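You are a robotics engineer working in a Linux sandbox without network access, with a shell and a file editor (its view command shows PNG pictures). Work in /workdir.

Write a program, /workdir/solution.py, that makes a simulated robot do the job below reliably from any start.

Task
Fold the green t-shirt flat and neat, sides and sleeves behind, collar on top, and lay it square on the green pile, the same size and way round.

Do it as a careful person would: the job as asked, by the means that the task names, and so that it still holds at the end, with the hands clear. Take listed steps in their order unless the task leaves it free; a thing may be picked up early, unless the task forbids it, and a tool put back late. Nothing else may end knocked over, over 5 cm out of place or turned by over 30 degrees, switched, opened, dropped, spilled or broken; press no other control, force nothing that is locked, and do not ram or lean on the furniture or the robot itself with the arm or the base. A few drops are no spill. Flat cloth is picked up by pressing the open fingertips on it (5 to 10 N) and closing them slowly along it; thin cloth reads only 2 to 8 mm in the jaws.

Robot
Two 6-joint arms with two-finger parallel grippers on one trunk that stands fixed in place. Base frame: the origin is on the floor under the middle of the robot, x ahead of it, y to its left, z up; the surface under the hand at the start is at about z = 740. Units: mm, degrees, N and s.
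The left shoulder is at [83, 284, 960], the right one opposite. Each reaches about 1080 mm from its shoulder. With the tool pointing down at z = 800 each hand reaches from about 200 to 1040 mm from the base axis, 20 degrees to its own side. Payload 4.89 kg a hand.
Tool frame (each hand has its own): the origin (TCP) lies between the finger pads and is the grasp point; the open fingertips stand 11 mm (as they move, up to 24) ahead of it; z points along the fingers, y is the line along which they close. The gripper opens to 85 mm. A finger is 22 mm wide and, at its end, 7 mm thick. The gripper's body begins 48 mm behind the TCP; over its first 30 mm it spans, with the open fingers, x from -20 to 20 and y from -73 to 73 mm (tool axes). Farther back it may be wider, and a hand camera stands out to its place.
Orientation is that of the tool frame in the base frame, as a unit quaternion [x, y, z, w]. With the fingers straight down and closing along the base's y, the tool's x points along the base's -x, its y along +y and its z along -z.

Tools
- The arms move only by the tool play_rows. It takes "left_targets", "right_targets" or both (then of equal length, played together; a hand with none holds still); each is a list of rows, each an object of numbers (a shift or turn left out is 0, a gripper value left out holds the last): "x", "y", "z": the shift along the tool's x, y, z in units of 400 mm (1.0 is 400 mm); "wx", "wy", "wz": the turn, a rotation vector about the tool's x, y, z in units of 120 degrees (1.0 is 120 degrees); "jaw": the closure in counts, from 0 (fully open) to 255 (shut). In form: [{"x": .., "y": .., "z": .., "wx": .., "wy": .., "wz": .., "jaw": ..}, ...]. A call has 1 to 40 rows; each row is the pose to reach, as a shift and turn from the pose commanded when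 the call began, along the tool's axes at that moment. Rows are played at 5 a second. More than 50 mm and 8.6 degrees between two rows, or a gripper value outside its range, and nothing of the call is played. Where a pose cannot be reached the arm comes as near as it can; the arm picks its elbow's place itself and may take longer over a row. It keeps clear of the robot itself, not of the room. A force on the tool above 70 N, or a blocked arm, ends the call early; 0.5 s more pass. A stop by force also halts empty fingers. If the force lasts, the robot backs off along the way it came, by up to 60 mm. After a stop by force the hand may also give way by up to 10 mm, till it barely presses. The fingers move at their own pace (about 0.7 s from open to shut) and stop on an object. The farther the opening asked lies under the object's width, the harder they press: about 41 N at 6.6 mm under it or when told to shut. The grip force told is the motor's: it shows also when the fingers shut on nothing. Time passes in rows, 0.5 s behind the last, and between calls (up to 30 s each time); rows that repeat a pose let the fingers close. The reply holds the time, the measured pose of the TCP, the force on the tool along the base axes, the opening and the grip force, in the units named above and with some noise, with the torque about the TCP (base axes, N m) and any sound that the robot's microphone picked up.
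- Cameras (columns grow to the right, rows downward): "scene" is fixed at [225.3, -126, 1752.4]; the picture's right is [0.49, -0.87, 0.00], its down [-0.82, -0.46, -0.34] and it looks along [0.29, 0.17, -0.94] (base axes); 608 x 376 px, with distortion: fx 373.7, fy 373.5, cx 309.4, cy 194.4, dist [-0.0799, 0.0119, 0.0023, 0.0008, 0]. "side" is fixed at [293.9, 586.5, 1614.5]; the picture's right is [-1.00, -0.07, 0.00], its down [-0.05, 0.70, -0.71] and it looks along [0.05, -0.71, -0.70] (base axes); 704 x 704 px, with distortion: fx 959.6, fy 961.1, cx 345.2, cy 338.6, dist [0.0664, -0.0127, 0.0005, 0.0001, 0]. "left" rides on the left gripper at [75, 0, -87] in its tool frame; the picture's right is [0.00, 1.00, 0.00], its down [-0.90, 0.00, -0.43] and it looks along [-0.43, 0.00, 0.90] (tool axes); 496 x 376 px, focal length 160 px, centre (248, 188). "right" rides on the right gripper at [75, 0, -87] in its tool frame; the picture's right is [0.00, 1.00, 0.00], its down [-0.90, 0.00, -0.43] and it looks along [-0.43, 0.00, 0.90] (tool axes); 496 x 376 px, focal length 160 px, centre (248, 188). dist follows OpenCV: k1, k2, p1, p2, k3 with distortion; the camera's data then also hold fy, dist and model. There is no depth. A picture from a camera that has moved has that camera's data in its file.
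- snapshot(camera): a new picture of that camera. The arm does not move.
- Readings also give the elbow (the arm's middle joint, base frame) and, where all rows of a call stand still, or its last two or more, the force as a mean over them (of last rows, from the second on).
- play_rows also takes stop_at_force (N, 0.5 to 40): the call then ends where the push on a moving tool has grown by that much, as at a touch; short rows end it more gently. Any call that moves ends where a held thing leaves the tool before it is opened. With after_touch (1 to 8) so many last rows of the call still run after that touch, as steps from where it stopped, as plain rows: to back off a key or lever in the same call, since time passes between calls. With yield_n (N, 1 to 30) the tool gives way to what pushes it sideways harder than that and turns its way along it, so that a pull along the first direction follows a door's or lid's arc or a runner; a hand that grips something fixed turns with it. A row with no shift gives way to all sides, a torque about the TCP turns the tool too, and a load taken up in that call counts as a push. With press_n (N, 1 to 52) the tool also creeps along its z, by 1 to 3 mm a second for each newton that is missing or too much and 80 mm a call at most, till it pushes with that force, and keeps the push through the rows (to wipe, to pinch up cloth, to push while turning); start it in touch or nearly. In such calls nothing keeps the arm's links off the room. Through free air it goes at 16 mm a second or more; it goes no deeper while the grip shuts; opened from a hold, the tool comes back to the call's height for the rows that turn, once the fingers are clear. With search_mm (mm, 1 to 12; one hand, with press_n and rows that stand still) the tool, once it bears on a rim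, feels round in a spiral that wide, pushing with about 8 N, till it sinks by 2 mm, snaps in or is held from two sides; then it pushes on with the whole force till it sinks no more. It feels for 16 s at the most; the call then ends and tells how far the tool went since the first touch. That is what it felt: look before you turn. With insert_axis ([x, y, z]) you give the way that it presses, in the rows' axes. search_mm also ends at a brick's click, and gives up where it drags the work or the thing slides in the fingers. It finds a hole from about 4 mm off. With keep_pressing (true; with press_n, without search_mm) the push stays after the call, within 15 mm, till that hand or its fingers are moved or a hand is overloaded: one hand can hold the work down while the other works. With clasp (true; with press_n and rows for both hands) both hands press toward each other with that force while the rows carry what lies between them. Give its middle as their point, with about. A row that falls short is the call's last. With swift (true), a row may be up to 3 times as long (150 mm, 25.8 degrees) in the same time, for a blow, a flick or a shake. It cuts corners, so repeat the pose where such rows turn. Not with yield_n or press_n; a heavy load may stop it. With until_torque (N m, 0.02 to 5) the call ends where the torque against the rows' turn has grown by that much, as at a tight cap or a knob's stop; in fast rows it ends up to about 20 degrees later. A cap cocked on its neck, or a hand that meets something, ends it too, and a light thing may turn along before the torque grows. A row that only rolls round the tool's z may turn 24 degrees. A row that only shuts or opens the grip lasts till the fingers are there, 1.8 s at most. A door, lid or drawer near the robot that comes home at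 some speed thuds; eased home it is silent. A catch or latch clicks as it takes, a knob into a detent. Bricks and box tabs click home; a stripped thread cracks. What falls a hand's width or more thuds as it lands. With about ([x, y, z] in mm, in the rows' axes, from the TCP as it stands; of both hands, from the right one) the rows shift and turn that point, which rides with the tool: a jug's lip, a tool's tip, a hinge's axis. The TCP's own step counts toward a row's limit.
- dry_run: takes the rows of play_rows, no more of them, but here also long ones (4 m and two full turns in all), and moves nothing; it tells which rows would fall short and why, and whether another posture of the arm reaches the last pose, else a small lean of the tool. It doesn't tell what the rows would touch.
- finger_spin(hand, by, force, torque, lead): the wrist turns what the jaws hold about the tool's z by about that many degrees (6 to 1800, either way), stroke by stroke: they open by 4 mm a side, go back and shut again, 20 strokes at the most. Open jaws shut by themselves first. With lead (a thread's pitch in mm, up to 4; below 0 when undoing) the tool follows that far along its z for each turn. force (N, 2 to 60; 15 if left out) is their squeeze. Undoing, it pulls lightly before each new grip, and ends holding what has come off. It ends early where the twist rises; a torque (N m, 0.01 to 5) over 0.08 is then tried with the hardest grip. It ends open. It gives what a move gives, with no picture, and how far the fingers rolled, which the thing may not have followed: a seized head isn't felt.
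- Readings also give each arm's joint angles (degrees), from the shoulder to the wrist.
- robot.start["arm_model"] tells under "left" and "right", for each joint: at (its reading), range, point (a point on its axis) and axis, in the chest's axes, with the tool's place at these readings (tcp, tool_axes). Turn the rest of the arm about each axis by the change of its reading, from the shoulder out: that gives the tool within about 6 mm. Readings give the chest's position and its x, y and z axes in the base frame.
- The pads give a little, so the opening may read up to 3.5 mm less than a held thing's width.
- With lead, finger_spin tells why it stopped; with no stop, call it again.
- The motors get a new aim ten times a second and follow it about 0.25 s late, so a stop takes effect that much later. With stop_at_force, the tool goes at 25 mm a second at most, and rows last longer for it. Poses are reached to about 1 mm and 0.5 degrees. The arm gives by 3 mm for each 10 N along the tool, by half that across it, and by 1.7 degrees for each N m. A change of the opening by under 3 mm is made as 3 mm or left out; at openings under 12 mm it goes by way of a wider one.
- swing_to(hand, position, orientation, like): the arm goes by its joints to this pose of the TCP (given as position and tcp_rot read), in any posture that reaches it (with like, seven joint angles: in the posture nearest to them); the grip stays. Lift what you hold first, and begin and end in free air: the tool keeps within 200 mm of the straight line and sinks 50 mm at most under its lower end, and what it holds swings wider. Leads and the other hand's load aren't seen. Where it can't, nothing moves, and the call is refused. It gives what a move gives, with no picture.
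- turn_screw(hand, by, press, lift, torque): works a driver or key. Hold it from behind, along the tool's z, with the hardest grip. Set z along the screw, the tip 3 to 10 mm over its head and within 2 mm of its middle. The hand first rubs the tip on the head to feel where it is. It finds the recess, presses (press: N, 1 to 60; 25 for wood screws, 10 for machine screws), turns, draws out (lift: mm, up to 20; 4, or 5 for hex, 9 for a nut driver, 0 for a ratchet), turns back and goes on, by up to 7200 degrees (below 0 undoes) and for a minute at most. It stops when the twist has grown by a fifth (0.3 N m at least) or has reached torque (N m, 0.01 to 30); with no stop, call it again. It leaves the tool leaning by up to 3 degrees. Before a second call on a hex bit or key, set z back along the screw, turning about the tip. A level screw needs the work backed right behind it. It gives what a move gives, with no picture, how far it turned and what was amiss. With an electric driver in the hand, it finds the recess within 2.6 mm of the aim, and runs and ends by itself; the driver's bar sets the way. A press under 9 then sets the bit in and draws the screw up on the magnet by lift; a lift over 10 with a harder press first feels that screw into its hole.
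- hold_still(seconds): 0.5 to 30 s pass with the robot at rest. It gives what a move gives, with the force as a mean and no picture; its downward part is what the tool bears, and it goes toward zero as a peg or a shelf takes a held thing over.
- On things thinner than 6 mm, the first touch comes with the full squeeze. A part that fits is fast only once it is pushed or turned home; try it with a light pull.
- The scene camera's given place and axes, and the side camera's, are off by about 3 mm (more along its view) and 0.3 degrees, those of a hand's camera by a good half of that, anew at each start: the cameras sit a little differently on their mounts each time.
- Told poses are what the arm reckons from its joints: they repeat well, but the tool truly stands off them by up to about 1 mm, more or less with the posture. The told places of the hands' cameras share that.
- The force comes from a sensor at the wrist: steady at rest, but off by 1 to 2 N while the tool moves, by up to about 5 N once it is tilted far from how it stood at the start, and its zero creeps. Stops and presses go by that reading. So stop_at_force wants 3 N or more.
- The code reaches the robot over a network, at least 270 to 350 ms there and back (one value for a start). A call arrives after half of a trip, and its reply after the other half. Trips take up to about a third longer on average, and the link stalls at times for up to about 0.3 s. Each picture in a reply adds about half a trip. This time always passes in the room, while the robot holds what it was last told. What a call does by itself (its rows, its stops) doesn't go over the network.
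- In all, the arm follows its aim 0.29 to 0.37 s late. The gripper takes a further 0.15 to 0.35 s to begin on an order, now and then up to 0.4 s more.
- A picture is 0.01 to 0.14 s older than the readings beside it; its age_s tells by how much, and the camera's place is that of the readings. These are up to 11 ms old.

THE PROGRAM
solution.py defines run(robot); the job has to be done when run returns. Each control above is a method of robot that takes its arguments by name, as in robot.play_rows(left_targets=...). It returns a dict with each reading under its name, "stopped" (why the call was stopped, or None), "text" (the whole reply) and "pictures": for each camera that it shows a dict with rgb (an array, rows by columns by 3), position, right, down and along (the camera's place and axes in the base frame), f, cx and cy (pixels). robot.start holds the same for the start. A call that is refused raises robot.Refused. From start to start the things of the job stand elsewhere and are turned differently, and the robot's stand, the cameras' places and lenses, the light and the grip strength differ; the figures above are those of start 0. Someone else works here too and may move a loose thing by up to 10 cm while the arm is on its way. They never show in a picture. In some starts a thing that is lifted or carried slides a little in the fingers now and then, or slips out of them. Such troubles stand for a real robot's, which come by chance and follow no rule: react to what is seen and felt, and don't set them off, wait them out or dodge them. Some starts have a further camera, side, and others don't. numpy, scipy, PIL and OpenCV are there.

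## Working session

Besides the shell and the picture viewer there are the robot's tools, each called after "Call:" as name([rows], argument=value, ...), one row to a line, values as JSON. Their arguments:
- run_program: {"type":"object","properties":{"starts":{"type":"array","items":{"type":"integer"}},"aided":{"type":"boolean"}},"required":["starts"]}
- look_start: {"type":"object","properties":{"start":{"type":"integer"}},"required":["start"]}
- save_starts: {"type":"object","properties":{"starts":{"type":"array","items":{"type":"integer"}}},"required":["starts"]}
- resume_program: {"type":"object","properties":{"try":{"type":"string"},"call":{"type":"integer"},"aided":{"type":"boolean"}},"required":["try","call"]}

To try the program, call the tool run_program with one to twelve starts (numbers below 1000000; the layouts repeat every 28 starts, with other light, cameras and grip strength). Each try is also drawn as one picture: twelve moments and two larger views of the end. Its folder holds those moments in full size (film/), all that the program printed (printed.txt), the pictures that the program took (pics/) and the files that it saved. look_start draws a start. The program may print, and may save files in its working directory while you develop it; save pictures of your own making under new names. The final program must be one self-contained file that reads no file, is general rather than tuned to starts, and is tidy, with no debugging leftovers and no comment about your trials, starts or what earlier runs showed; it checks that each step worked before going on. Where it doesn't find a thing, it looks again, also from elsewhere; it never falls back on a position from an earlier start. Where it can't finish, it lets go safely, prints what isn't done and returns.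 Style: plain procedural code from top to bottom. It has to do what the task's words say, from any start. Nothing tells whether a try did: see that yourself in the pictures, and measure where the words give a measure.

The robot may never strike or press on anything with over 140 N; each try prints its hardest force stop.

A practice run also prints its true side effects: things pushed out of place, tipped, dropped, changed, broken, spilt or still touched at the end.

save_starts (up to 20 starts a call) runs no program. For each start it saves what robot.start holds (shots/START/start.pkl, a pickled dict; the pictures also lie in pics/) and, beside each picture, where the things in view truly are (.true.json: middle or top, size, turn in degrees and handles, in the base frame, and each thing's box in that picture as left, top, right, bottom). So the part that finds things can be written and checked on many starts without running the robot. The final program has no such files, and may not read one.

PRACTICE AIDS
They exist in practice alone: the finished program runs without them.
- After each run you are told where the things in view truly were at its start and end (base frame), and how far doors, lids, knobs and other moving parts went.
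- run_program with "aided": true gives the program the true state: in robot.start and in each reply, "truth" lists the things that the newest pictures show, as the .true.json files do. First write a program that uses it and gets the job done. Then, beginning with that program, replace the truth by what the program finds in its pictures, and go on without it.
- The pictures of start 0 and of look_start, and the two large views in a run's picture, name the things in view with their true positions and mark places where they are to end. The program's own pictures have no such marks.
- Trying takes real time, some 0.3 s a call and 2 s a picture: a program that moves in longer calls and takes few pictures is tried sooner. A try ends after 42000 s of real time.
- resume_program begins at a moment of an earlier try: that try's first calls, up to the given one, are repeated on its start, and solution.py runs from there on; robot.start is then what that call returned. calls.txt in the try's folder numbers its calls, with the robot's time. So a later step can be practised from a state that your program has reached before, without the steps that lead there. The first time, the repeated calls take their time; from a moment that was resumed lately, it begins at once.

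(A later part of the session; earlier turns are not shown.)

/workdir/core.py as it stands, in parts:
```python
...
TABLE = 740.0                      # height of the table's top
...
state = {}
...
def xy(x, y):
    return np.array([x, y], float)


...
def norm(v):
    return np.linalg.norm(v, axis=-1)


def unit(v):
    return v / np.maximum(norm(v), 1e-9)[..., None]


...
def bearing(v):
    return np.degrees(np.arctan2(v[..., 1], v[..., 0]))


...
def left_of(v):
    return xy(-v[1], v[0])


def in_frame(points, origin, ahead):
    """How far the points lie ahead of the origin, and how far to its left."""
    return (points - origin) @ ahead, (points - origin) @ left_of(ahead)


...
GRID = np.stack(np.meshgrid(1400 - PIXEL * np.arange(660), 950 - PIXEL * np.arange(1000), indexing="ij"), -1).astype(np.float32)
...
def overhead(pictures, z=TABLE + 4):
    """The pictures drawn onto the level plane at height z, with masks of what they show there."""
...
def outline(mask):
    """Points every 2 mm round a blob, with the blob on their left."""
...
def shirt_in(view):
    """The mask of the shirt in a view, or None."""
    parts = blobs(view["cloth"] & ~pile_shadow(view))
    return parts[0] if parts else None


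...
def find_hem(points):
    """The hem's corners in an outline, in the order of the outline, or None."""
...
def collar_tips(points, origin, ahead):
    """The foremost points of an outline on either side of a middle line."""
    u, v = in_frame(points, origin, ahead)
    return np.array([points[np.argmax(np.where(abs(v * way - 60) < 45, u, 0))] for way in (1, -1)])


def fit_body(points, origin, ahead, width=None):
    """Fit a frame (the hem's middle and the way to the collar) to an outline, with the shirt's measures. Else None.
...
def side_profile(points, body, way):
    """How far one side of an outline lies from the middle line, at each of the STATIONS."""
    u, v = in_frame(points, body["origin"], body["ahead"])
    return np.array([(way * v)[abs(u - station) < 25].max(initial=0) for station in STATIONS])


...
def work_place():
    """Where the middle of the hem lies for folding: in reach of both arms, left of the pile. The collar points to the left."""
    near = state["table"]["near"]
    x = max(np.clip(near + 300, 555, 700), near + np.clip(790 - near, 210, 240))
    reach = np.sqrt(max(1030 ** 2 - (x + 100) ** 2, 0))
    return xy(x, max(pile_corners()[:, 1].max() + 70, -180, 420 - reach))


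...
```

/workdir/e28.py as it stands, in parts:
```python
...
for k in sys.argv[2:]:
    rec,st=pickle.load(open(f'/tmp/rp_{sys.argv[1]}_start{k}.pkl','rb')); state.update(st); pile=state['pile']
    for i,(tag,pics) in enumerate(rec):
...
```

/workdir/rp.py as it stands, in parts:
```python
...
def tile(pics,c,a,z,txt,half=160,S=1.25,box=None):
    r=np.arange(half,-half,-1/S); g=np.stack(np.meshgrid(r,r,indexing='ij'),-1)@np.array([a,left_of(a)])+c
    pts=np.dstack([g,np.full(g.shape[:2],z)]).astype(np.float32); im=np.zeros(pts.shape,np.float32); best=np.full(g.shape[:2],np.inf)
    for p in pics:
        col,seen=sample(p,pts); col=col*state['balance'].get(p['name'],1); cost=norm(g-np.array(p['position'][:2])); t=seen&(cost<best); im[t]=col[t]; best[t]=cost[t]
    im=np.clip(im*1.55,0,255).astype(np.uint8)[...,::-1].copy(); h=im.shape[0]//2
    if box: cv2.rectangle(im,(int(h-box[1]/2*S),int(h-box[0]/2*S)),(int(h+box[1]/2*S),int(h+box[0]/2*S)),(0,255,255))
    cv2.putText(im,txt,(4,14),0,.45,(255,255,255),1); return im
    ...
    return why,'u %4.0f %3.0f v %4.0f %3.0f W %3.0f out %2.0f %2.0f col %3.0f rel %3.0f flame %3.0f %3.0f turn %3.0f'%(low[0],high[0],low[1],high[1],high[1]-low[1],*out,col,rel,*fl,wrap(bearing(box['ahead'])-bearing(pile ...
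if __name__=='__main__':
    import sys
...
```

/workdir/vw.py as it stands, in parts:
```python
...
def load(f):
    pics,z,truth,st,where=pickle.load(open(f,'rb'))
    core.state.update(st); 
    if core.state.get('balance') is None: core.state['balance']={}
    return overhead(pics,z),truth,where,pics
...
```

View /workdir/pics/e28_0.png

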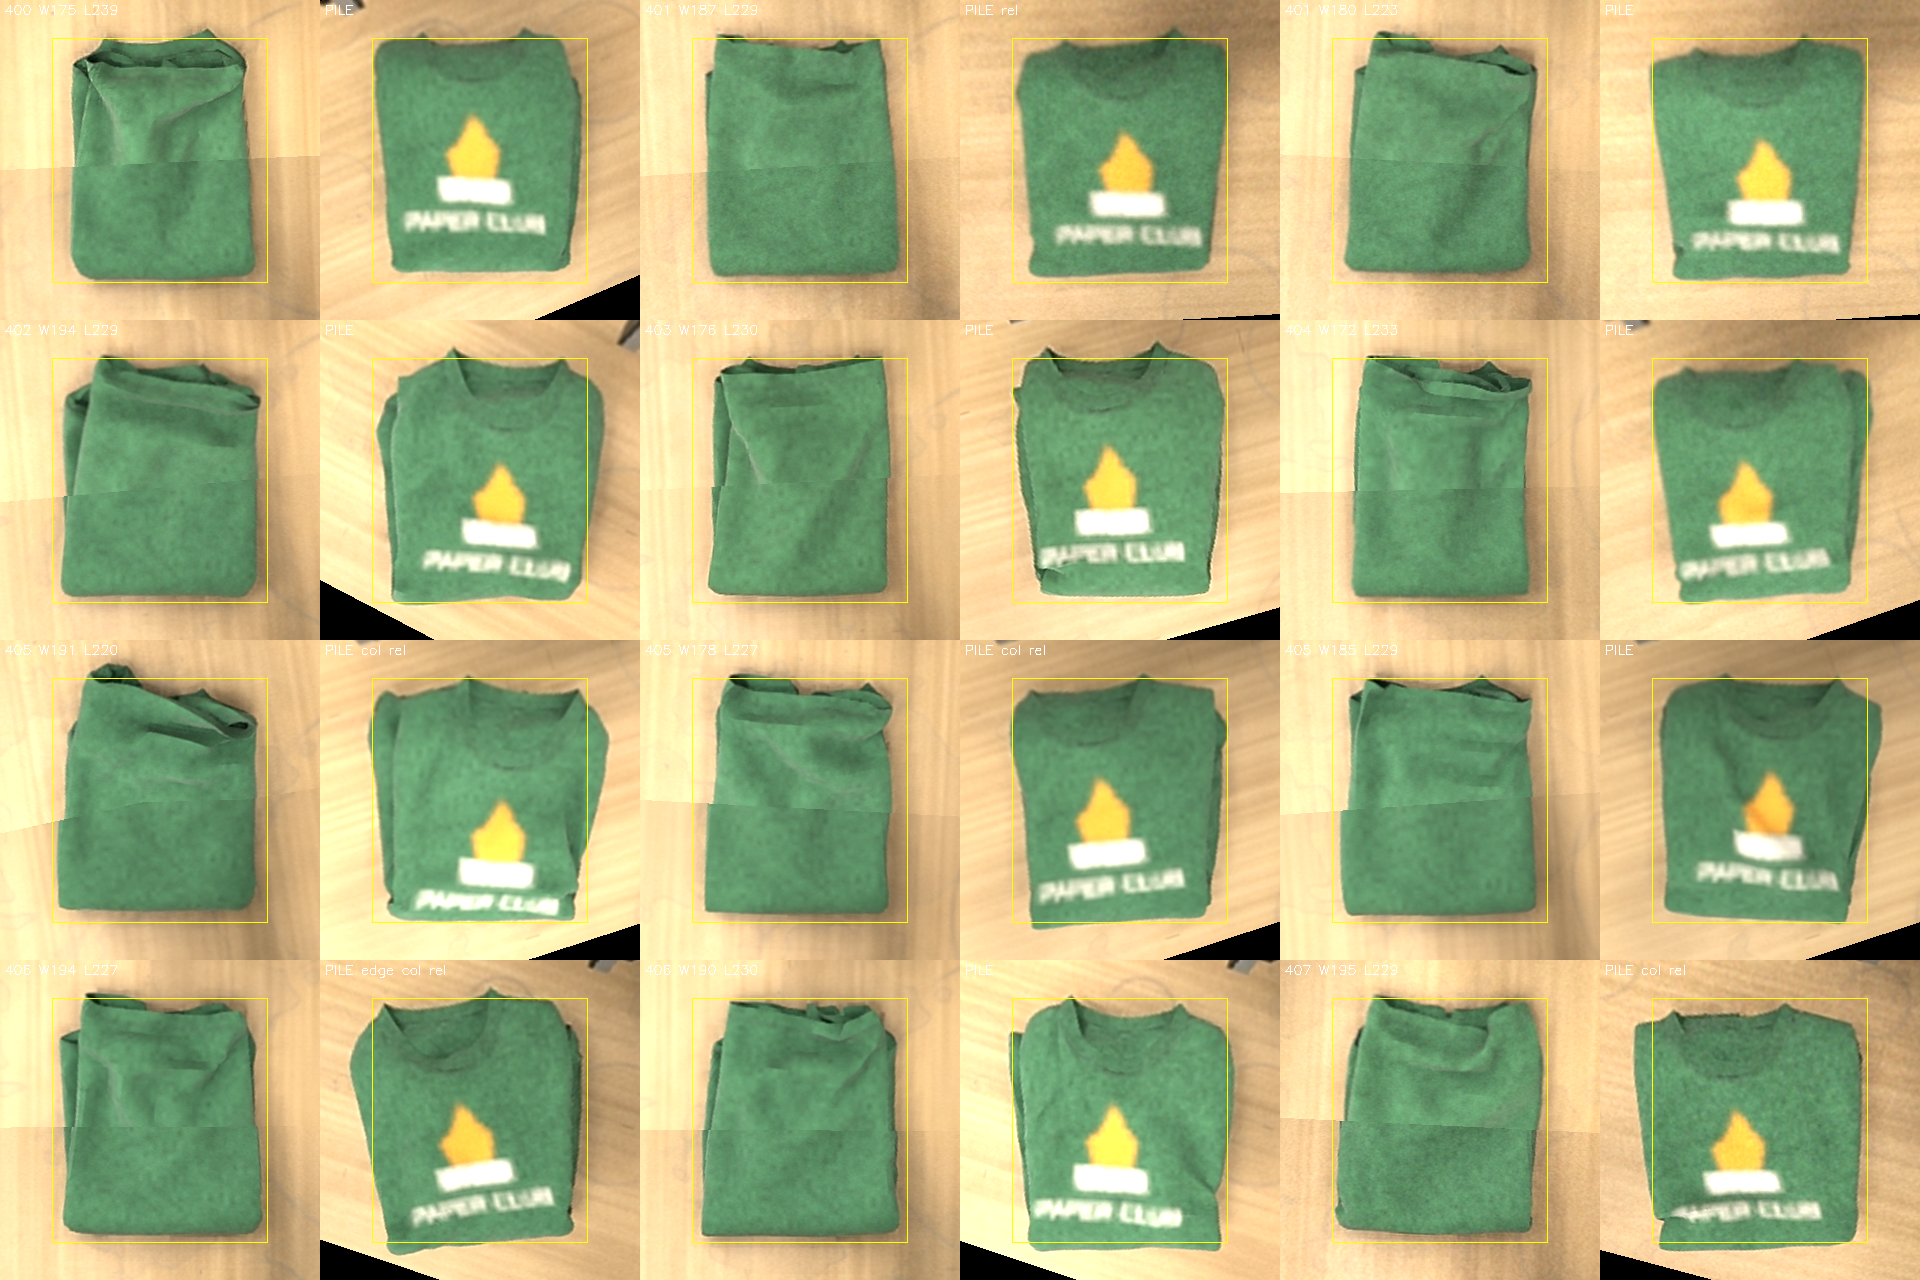

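View /workdir/pics/e28_1.png

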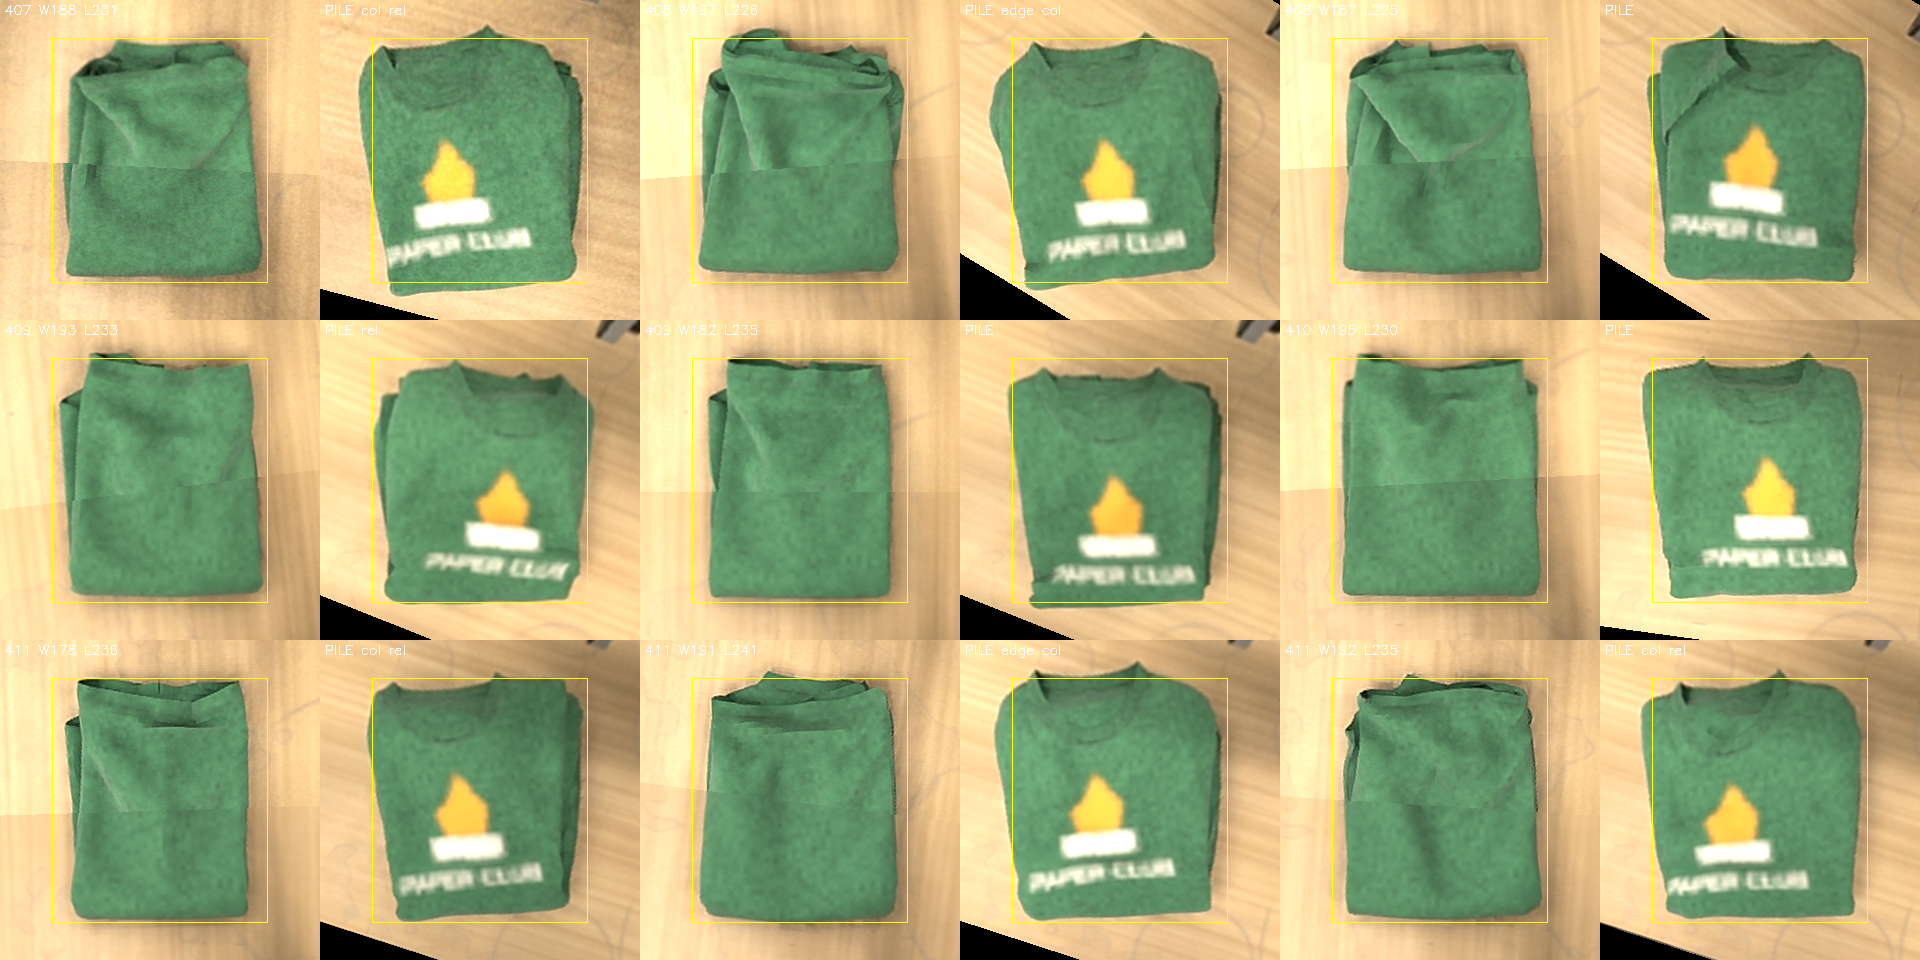

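```bash
cd /workdir; cat e19.py; cat > e29.py <<'E'
from rp import *
rec,st=pickle.load(open('/tmp/rp_017_start408.pkl','rb')); state.update(st); pile=state['pile']
T=[]
for tag,pics in rec[-6:-1]:
    view=overhead(pics); m=shirt_in(view); c=(GRID[m].min(0)+GRID[m].max(0))/2
    T.append(tile(pics,c.astype(float),xy(0,1),TABLE+6,tag,half=300,S=1))
T.append(tile(rec[-1][1][1:],pile['centre'],pile['ahead'],795,'final',half=150,S=2))
cv2.imwrite('pics/a.png',np.vstack([np.hstack(T[:3]),np.hstack(T[3:])]))
E
python3 e29.py; grep -h "hang " runs/015*/log.txt | head -5
```

```text
# predictors of the final collar offset
import glob,pickle,sys,re,numpy as np
from vw import *
R=[];N=[]
for f in sorted(sum([glob.glob(f'runs/{r}_start*/log.txt') for r in sys.argv[1:]],[])):
  d=f[:-8]; log=open(f).read()
  start=re.search(r"^(\[\{'name': 'folded.*)$",log,re.M)
  if not start: continue
  start=eval(start.group(1))[0]; c=np.array(start['centre'][:2]); pa=toward(start['yaw']+90)
  for n,part in enumerate(log.split('\nCYCLE ')[1:]):
    var=eval(part.split('\n')[0][2:]); part=part.split('take_back')[0]
    m=list(re.finditer(r'carry_to_pile/carry/carry t=\S+ l (\[.*?\]) F(\[.*?\]) o(\S+) r (\[.*?\]) F(\[.*?\]) o(\S+).*\n(?:    !.*\n)?    hang (.*)',part))
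    fin=re.findall(r'inspect_pile truth (.*) neck (.*) open',part)
    if not m or not fin: continue
    m=m[-1]; l,r=np.array(eval(m.group(1))),np.array(eval(m.group(4))); h=eval(m.group(7))
    if not h: continue
    W=[(f'{d}/{v}.pkl',w) for v,w in re.findall(r'view (v\d+) after call \d+ (\S+)',part)]
    pk=[f for f,w in W if w.startswith('fold_hem')][-1]; st=[f for f,w in W if w.startswith('fold_sides')][-1]
    T=lambda truth:[x for x in truth if x['name']=='green t-shirt'][0]
    view,truth,_,_=load(st); pts=outline(shirt_in(view)); b=fit_body(pts,xy(pts[:,0].mean(),pts[:,1].min()),xy(0,1)); rc=rectangle(pts,xy(0,1))
    tips=collar_tips(pts,b['origin'],b['ahead']).mean(0) if b else np.array(T(truth)['neck'][:2])
    view,truth,_,_=load(pk); pts=outline(shirt_in(view)); p=measure_packet(pts,rc['ahead']); t=T(truth)
    pv=lambda q:in_frame(np.array(q[:2],float),p['origin'],p['ahead'])
    u,v=in_frame(pts,p['origin'],p['ahead']); up=(u>150)&(u<210); omid=(v[up].max()+v[up].min())/2
    F=lambda q:in_frame(np.array(q[:2],float),c,pa)[1]
    mid=F((l+r)/2)
    fn=F(eval(fin[-1][1])); fh=F(np.mean(eval(fin[-1][0])[:2],0))
    row=[pv(t['neck'])[1],pv(tips)[1],pv(np.mean(t['own_corners'][:2],0))[1],omid,wrap(bearing(p['ahead'])-bearing(rc['ahead'])),var.get('aim',0),mid,F(h[2])-mid,F(np.mean(h[0][:2],0))-mid,fn,fh,start['yaw'],wrap(start['yaw']+90-bearing(p['ahead'])),l[2]-r[2]]
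    R.append(row); N.append(f'{d[5:]}.{n+1}')
    print('%-16s'%N[-1],'pk neck %4.0f est %4.0f hem %4.0f omid %4.0f foldskew %4.1f | aim %d mid %3.0f | hang neck %4.0f hem %4.0f | final neck %4.0f hem %4.0f | yaw %3.0f turn %3.0f dz %3.0f'%tuple(row))
pickle.dump((N,R),open('e19.pkl','wb'))
R=np.array(R); np.set_printoptions(precision=2,suppress=True,linewidth=200); print(R.mean(0)); print(R.std(0)); print(np.corrcoef(R.T)[[7,8,9,10]])
    hang ([[586.0, -208.0, 825.0], [602.0, -304.0, 812.0], [594.0, -202.0, 881.0], [622.0, -279.0, 897.0]], [[632.0, -333.0, 872.0], [605.0, -137.0, 893.0], [545.0, -163.0, 837.0], [579.0, -341.0, 830.0]], [615.0, -221.0, 819.0])
    hang ([[670.0, -520.0, 827.0], [700.0, -616.0, 807.0], [674.0, -512.0, 907.0], [725.0, -604.0, 897.0]], [[742.0, -642.0, 840.0], [703.0, -459.0, 843.0], [617.0, -474.0, 848.0], [679.0, -644.0, 840.0]], [715.0, -537.0, 819.0])
    hang ([[676.0, -516.0, 808.0], [707.0, -606.0, 808.0], [678.0, -520.0, 898.0], [731.0, -608.0, 895.0]], [[751.0, -641.0, 845.0], [698.0, -463.0, 845.0], [624.0, -499.0, 828.0], [690.0, -654.0, 833.0]], [719.0, -546.0, 811.0])
    hang ([[878.0, -314.0, 843.0], [883.0, -428.0, 810.0], [866.0, -367.0, 908.0], [893.0, -358.0, 881.0]], [[930.0, -294.0, 874.0], [867.0, -264.0, 1027.0], [844.0, -444.0, 830.0], [904.0, -465.0, 859.0]], [886.0, -360.0, 814.0])
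    hang ([[879.0, -331.0, 855.0], [877.0, -416.0, 816.0], [874.0, -357.0, 902.0], [902.0, -394.0, 919.0]], [[926.0, -273.0, 866.0], [864.0, -267.0, 857.0], [836.0, -444.0, 830.0], [907.0, -456.0, 845.0]], [919.0, -346.0, 822.0])
```

View /workdir/pics/a.png

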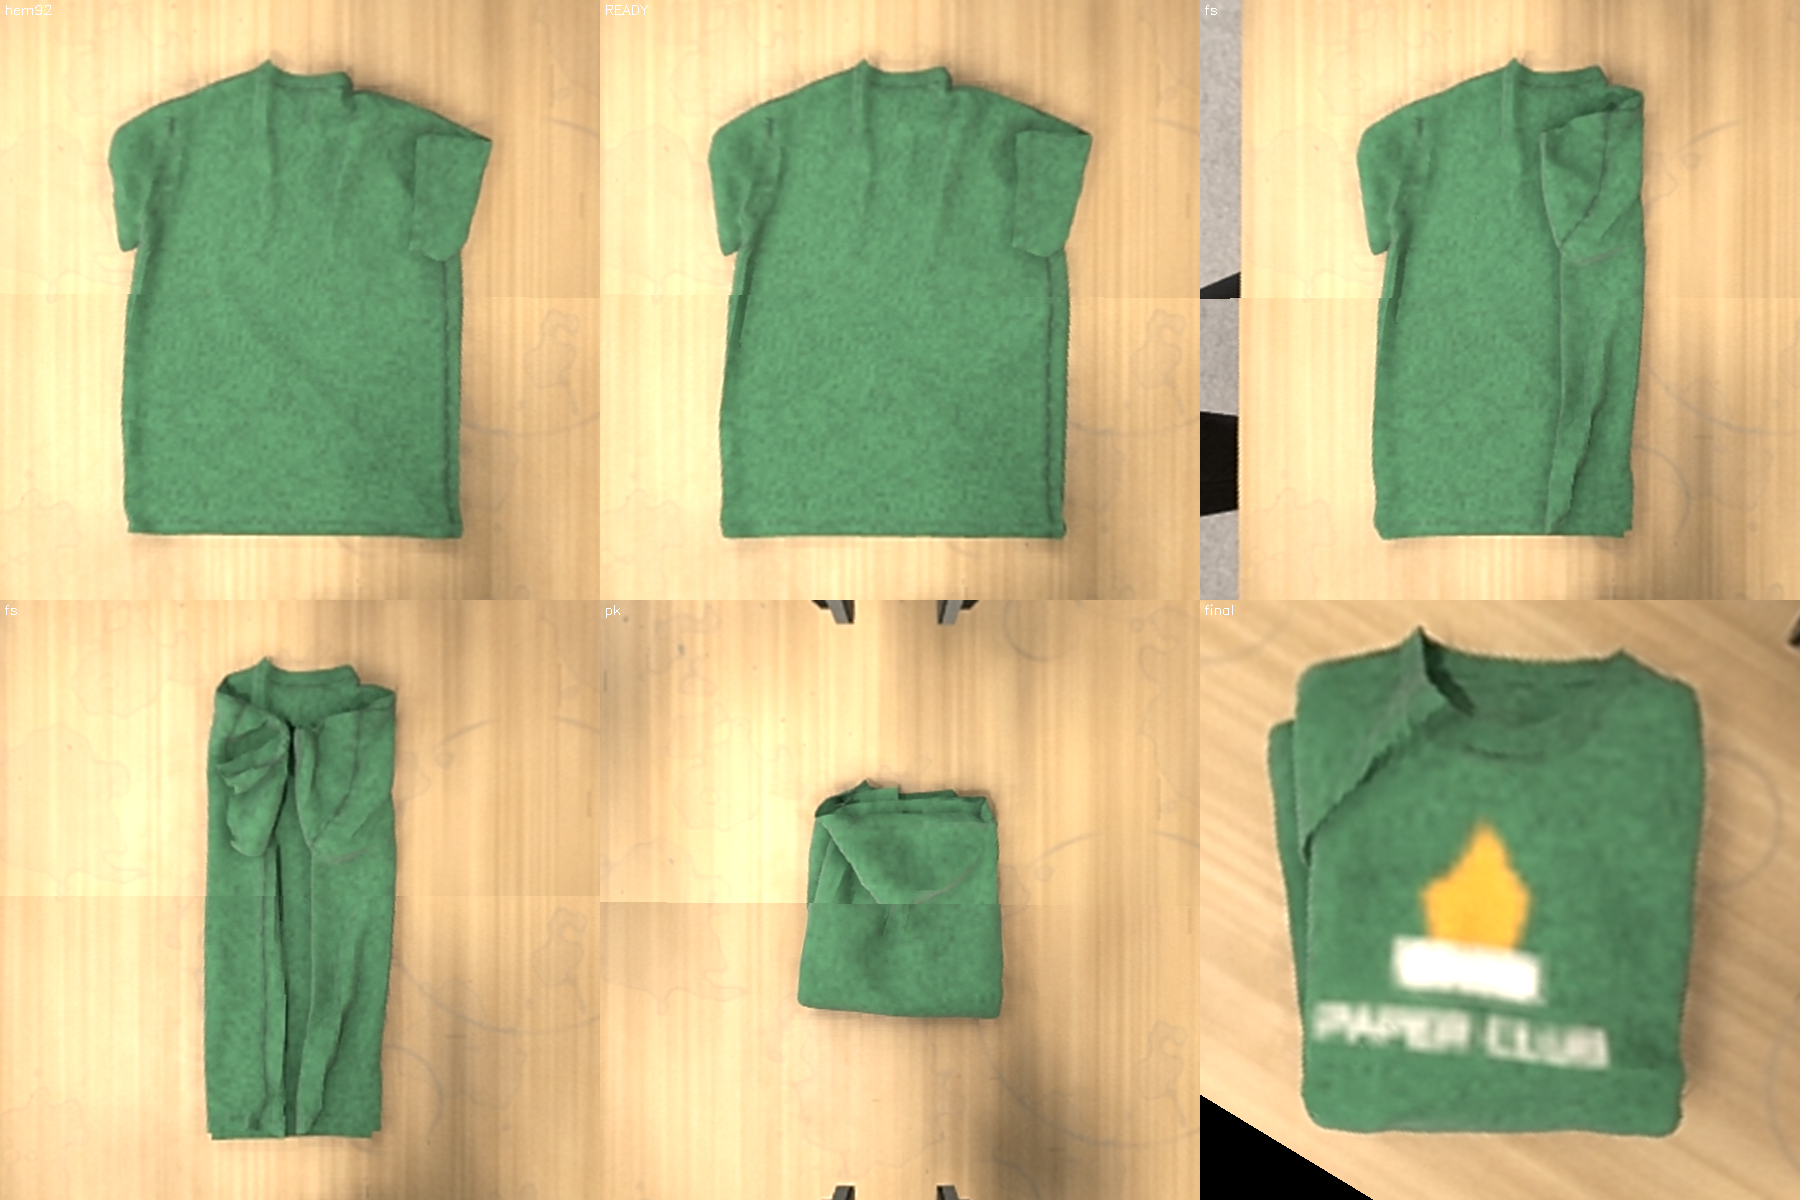

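```bash
cd /workdir; time python3 e19.py 014 015 016 2>&1 | cut -c1-200
```

```text
014_start56.1    pk neck   13 est   10 hem    8 omid    1 foldskew  1.8 | aim 0 mid  -1 | hang neck  -31 hem  -30 | final neck  -32 hem  -34 | yaw -114 turn -112 dz   1
014_start56.2    pk neck    2 est   -1 hem   10 omid   -2 foldskew -0.4 | aim 0 mid  -1 | hang neck    4 hem  -25 | final neck    1 hem  -25 | yaw -114 turn -113 dz   2
014_start57.1    pk neck   12 est    8 hem    7 omid   -1 foldskew -0.7 | aim 0 mid  -2 | hang neck  -37 hem  -21 | final neck  -41 hem  -26 | yaw -75 turn -66 dz   0
014_start61.1    pk neck    1 est    4 hem   -1 omid   -9 foldskew  0.1 | aim 0 mid   1 | hang neck  -12 hem   -5 | final neck  -29 hem   -3 | yaw -89 turn -83 dz   2
014_start63.1    pk neck    5 est    3 hem   15 omid   -4 foldskew  1.2 | aim 0 mid  -0 | hang neck    1 hem  -15 | final neck  -10 hem  -18 | yaw -107 turn -105 dz   1
014_start64.1    pk neck    5 est    1 hem    7 omid   -1 foldskew  0.4 | aim 0 mid   1 | hang neck  -13 hem  -32 | final neck  -19 hem  -33 | yaw -113 turn -108 dz   2
014_start67.1    pk neck  -15 est  -16 hem  -14 omid  -10 foldskew  4.3 | aim 0 mid  -4 | hang neck   -4 hem   -1 | final neck  -20 hem  -11 | yaw -105 turn -104 dz   2
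014_start68.1    pk neck   12 est    8 hem   15 omid    4 foldskew -1.7 | aim 0 mid  -1 | hang neck   -1 hem  -19 | final neck  -15 hem  -30 | yaw -109 turn -101 dz   0
014_start69.1    pk neck    8 est    7 hem   10 omid    1 foldskew -0.6 | aim 0 mid   2 | hang neck   13 hem  -13 | final neck  -23 hem  -17 | yaw -107 turn -103 dz  -8
014_start69.2    pk neck   -8 est  -11 hem    7 omid  -10 foldskew  1.6 | aim 0 mid   1 | hang neck   14 hem    6 | final neck   -1 hem   -1 | yaw -107 turn -105 dz  -8
014_start70.1    pk neck    3 est    2 hem    9 omid   -7 foldskew  1.7 | aim 0 mid   0 | hang neck  -26 hem   -8 | final neck  -30 hem  -10 | yaw -72 turn -68 dz   1
014_start72.1    pk neck   16 est   11 hem   10 omid   -0 foldskew -1.3 | aim 0 mid  -1 | hang neck  -22 hem  -20 | final neck  -24 hem  -23 | yaw -59 turn -52 dz  -0
014_start72.2    pk neck    9 est    8 hem   21 omid   10 foldskew -4.1 | aim 0 mid  -0 | hang neck    8 hem   -6 | final neck   14 hem   -9 | yaw -59 turn -59 dz   2
014_start76.1    pk neck    6 est    6 hem   -2 omid   -4 foldskew -0.9 | aim 0 mid   7 | hang neck  -16 hem  -16 | final neck  -24 hem  -19 | yaw -65 turn -58 dz   0
014_start79.1    pk neck    5 est    0 hem   -1 omid   -9 foldskew  1.1 | aim 0 mid  17 | hang neck    2 hem  -32 | final neck   15 hem  -21 | yaw -71 turn -65 dz  -9
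014_start79.2    pk neck    6 est    6 hem   -1 omid   -8 foldskew -0.4 | aim 0 mid  13 | hang neck   12 hem  -25 | final neck    5 hem  -24 | yaw -71 turn -69 dz  -9
015_start102.1   pk neck   -5 est    1 hem    5 omid    1 foldskew -0.4 | aim 2 mid   8 | hang neck   18 hem  -14 | final neck   21 hem   -8 | yaw -82 turn -82 dz  -1
015_start107.1   pk neck    4 est    4 hem   -4 omid   -1 foldskew -0.9 | aim 0 mid  12 | hang neck    8 hem  -12 | final neck   -7 hem   -5 | yaw -71 turn -65 dz -11
015_start107.2   pk neck    2 est    2 hem   -6 omid   -4 foldskew -0.6 | aim 0 mid  13 | hang neck   -3 hem   -8 | final neck  -11 hem    0 | yaw -71 turn -71 dz  -8
015_start109.1   pk neck   -4 est   -5 hem  -13 omid   -5 foldskew -0.5 | aim 0 mid   4 | hang neck    2 hem   -8 | final neck  -18 hem   -6 | yaw -84 turn -78 dz  -4
015_start109.2   pk neck   -5 est   -3 hem    9 omid   -8 foldskew  3.5 | aim 0 mid   4 | hang neck   12 hem  -11 | final neck   -4 hem   -7 | yaw -84 turn -84 dz  -6
015_start110.1   pk neck   21 est   18 hem   -9 omid    3 foldskew -2.7 | aim 2 mid   9 | hang neck  -13 hem  -24 | final neck  -20 hem  -29 | yaw -84 turn -80 dz   3
015_start110.2   pk neck    4 est    1 hem  -15 omid   -3 foldskew -0.7 | aim 2 mid   9 | hang neck   -0 hem  -15 | final neck   -9 hem   -6 | yaw -84 turn -83 dz   4
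015_start111.1   pk neck    9 est   12 hem   24 omid    8 foldskew -2.7 | aim 2 mid  14 | hang neck   32 hem    6 | final neck   29 hem   12 | yaw -96 turn -97 dz  -6
015_start111.2   pk neck   -3 est    0 hem   -3 omid    1 foldskew -0.6 | aim 2 mid  14 | hang neck   30 hem  -15 | final neck   19 hem   -3 | yaw -96 turn -99 dz  -4
015_start85.1    pk neck  -15 est  -14 hem    0 omid    2 foldskew  0.7 | aim 2 mid   7 | hang neck    9 hem   -6 | final neck   12 hem   -3 | yaw -75 turn -80 dz   1
015_start85.2    pk neck   -6 est   -2 hem   -3 omid    2 foldskew  0.1 | aim 2 mid   7 | hang neck   28 hem   -2 | final neck   40 hem    2 | yaw -75 turn -75 dz   1
015_start87.1    pk neck    3 est    3 hem   -3 omid   -8 foldskew  1.5 | aim 2 mid  15 | hang neck   10 hem  -33 | final neck   17 hem  -28 | yaw -79 turn -75 dz -13
015_start87.2    pk neck    3 est    1 hem   -7 omid   -1 foldskew  0.9 | aim 2 mid  15 | hang neck  -10 hem  -10 | final neck  -22 hem   -2 | yaw -79 turn -81 dz -13
015_start88.1    pk neck    1 est   -0 hem    1 omid    3 foldskew -1.5 | aim 2 mid   8 | hang neck    1 hem   -4 | final neck   -8 hem   -6 | yaw -82 turn -76 dz   2
015_start93.1    pk neck    4 est    2 hem   19 omid    5 foldskew -1.2 | aim 0 mid   1 | hang neck    5 hem  -40 | final neck    5 hem  -46 | yaw -93 turn -90 dz   2
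015_start93.2    pk neck    1 est    1 hem   -8 omid   -7 foldskew -1.2 | aim 0 mid   2 | hang neck    6 hem   -0 | final neck   10 hem   -0 | yaw -93 turn -92 dz   1
015_start97.1    pk neck    2 est   -0 hem  -12 omid   -8 foldskew  0.1 | aim 0 mid   5 | hang neck   -1 hem  -15 | final neck  -30 hem  -13 | yaw -107 turn -104 dz  -8
015_start97.2    pk neck  -13 est  -15 hem  -14 omid  -10 foldskew  3.4 | aim 0 mid   3 | hang neck   37 hem    7 | final neck    7 hem    6 | yaw -107 turn -113 dz  -8
016_start127.1   pk neck   -4 est   -0 hem   -5 omid   -3 foldskew -1.0 | aim 1 mid   2 | hang neck   15 hem    4 | final neck   22 hem    2 | yaw -75 turn -82 dz   1
016_start151.1   pk neck    5 est    4 hem    5 omid    2 foldskew -0.6 | aim 1 mid   1 | hang neck   17 hem   -5 | final neck   24 hem    0 | yaw -105 turn -104 dz   2
016_start155.1   pk neck  -17 est  -19 hem  -11 omid   -9 foldskew  0.8 | aim 1 mid  -2 | hang neck   14 hem   17 | final neck   10 hem   11 | yaw -75 turn -79 dz  -2
016_start179.1   pk neck   -0 est   -0 hem    1 omid    5 foldskew -2.2 | aim 1 mid   2 | hang neck  -21 hem   -1 | final neck  -27 hem   -2 | yaw -105 turn -104 dz   2
016_start183.1   pk neck    1 est    4 hem   32 omid    1 foldskew  0.3 | aim 1 mid  -5 | hang neck    6 hem    0 | final neck   -1 hem  -10 | yaw -75 turn -77 dz   0
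016_start239.1   pk neck   -1 est    1 hem  -15 omid   -6 foldskew -0.4 | aim 1 mid   2 | hang neck   11 hem   24 | final neck   11 hem   13 | yaw -75 turn -76 dz  -2
016_start267.1   pk neck    2 est   -2 hem    0 omid   -3 foldskew  1.9 | aim 1 mid  -0 | hang neck   13 hem    3 | final neck   11 hem    3 | yaw -75 turn -78 dz   0
016_start351.1   pk neck  -11 est   -6 hem  -20 omid   -6 foldskew  1.1 | aim 1 mid  -1 | hang neck    4 hem   21 | final neck    3 hem   17 | yaw -75 turn -79 dz  -0
[  1.35   0.79   1.12  -2.36  -0.02   0.67   4.3    2.86  -9.67  -3.51  -9.77 -86.64 -85.15  -2.02]
[ 8.21  7.35 11.51  5.13  1.66  0.84  5.86 16.18 14.19 19.28 14.03 15.91 16.2   4.73]
[[-0.46 -0.35 -0.05 -0.01  0.06  0.33  0.27  1.    0.38  0.84  0.49 -0.06 -0.19 -0.31]
 [-0.58 -0.48 -0.31 -0.18  0.11  0.2  -0.26  0.38  1.    0.29  0.92  0.15  0.01  0.08]
 [-0.35 -0.22  0.03  0.12 -0.07  0.46  0.29  0.84  0.29  1.    0.41  0.18  0.04 -0.1 ]
 [-0.59 -0.46 -0.39 -0.17  0.09  0.33  0.05  0.49  0.92  0.41  1.    0.21  0.06 -0.09]]
real	0m24.037s
user	0m25.783s
sys	0m0.563s
```

```bash
cd /workdir; ls -d runs/017* | OMP_NUM_THREADS=1 xargs -P2 -n1 python3 rp.py > /tmp/rp.txt; grep -A1 "402\|409" /tmp/rp.txt | cut -c1-200; cat > e30.py <<'E'
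from rp import *
import sys
def why(view):
    points=view['outline']; hem=find_hem(points)
    if not hem: return 'nohem'
    body=fit_body(points,(hem[0]+hem[1])/2,left_of(unit(hem[1]-hem[0])))
    if not body: return 'nobody w%.0f'%norm(hem[1]-hem[0])
    sides=np.array([side_profile(points,body,way) for way in (1,-1)])-body['width']/2
    u,v=in_frame(points,body['origin'],body['ahead']); sh=v[u>0.85*body['length']]; c=collar_tips(points,body['origin'],body['ahead'])
    return 'W%.0f L%.0f sk%.0f sd%.0f sh%.0f/%.0f c%.0f off%.0f a%.0f'%(body['width'],body['length'],(hem[1]-hem[0])@body['ahead'],abs(sides[:,:4]).max(),sh.max(),-sh.min(),norm(c[0]-c[1]),norm(body['origin']-work_place()),bearing(body['ahead']))
if __name__=='__main__':
  T=[]
  for k in sys.argv[2:]:
    rec,st=pickle.load(open(f'/tmp/rp_{sys.argv[1]}_start{k}.pkl','rb')); state.update(st)
    for tag,pics in rec:
        if tag[:2] in('fs','pk','PI'): continue
        view=overhead(pics); m=shirt_in(view); view.update(shirt=m,outline=outline(m)); c=(GRID[m].min(0)+GRID[m].max(0))/2
        im=tile(pics,c.astype(float),xy(1,0),TABLE+6,f'{k} {tag}',half=320,S=.5); cv2.putText(im,why(view),(2,314),0,.36,(0,0,0),1); T.append(im)
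  while len(T)%6: T.append(T[0]*0)
  rows=[np.hstack(T[i:i+6]) for i in range(0,len(T),6)]
  for n in range(0,len(rows),4): cv2.imwrite(f'pics/e30_{n//4}.png',np.vstack(rows[n:n+4]))
E
python3 e30.py 017 407; cp pics/e30_0.png pics/a.png;  python3 e30.py 017 411; cp pics/e30_0.png pics/b.png
```

```text
runs/017_start402 pile [ 660. -418.] 28 231x210 work [ 636. -180.] 
     a20 hem^66 READY fs pk 
--
runs/017_start409 pile [ 412. -393.] 22 232x210 work [ 555. -180.] 
     a19 hem60 READY fs pk 
```

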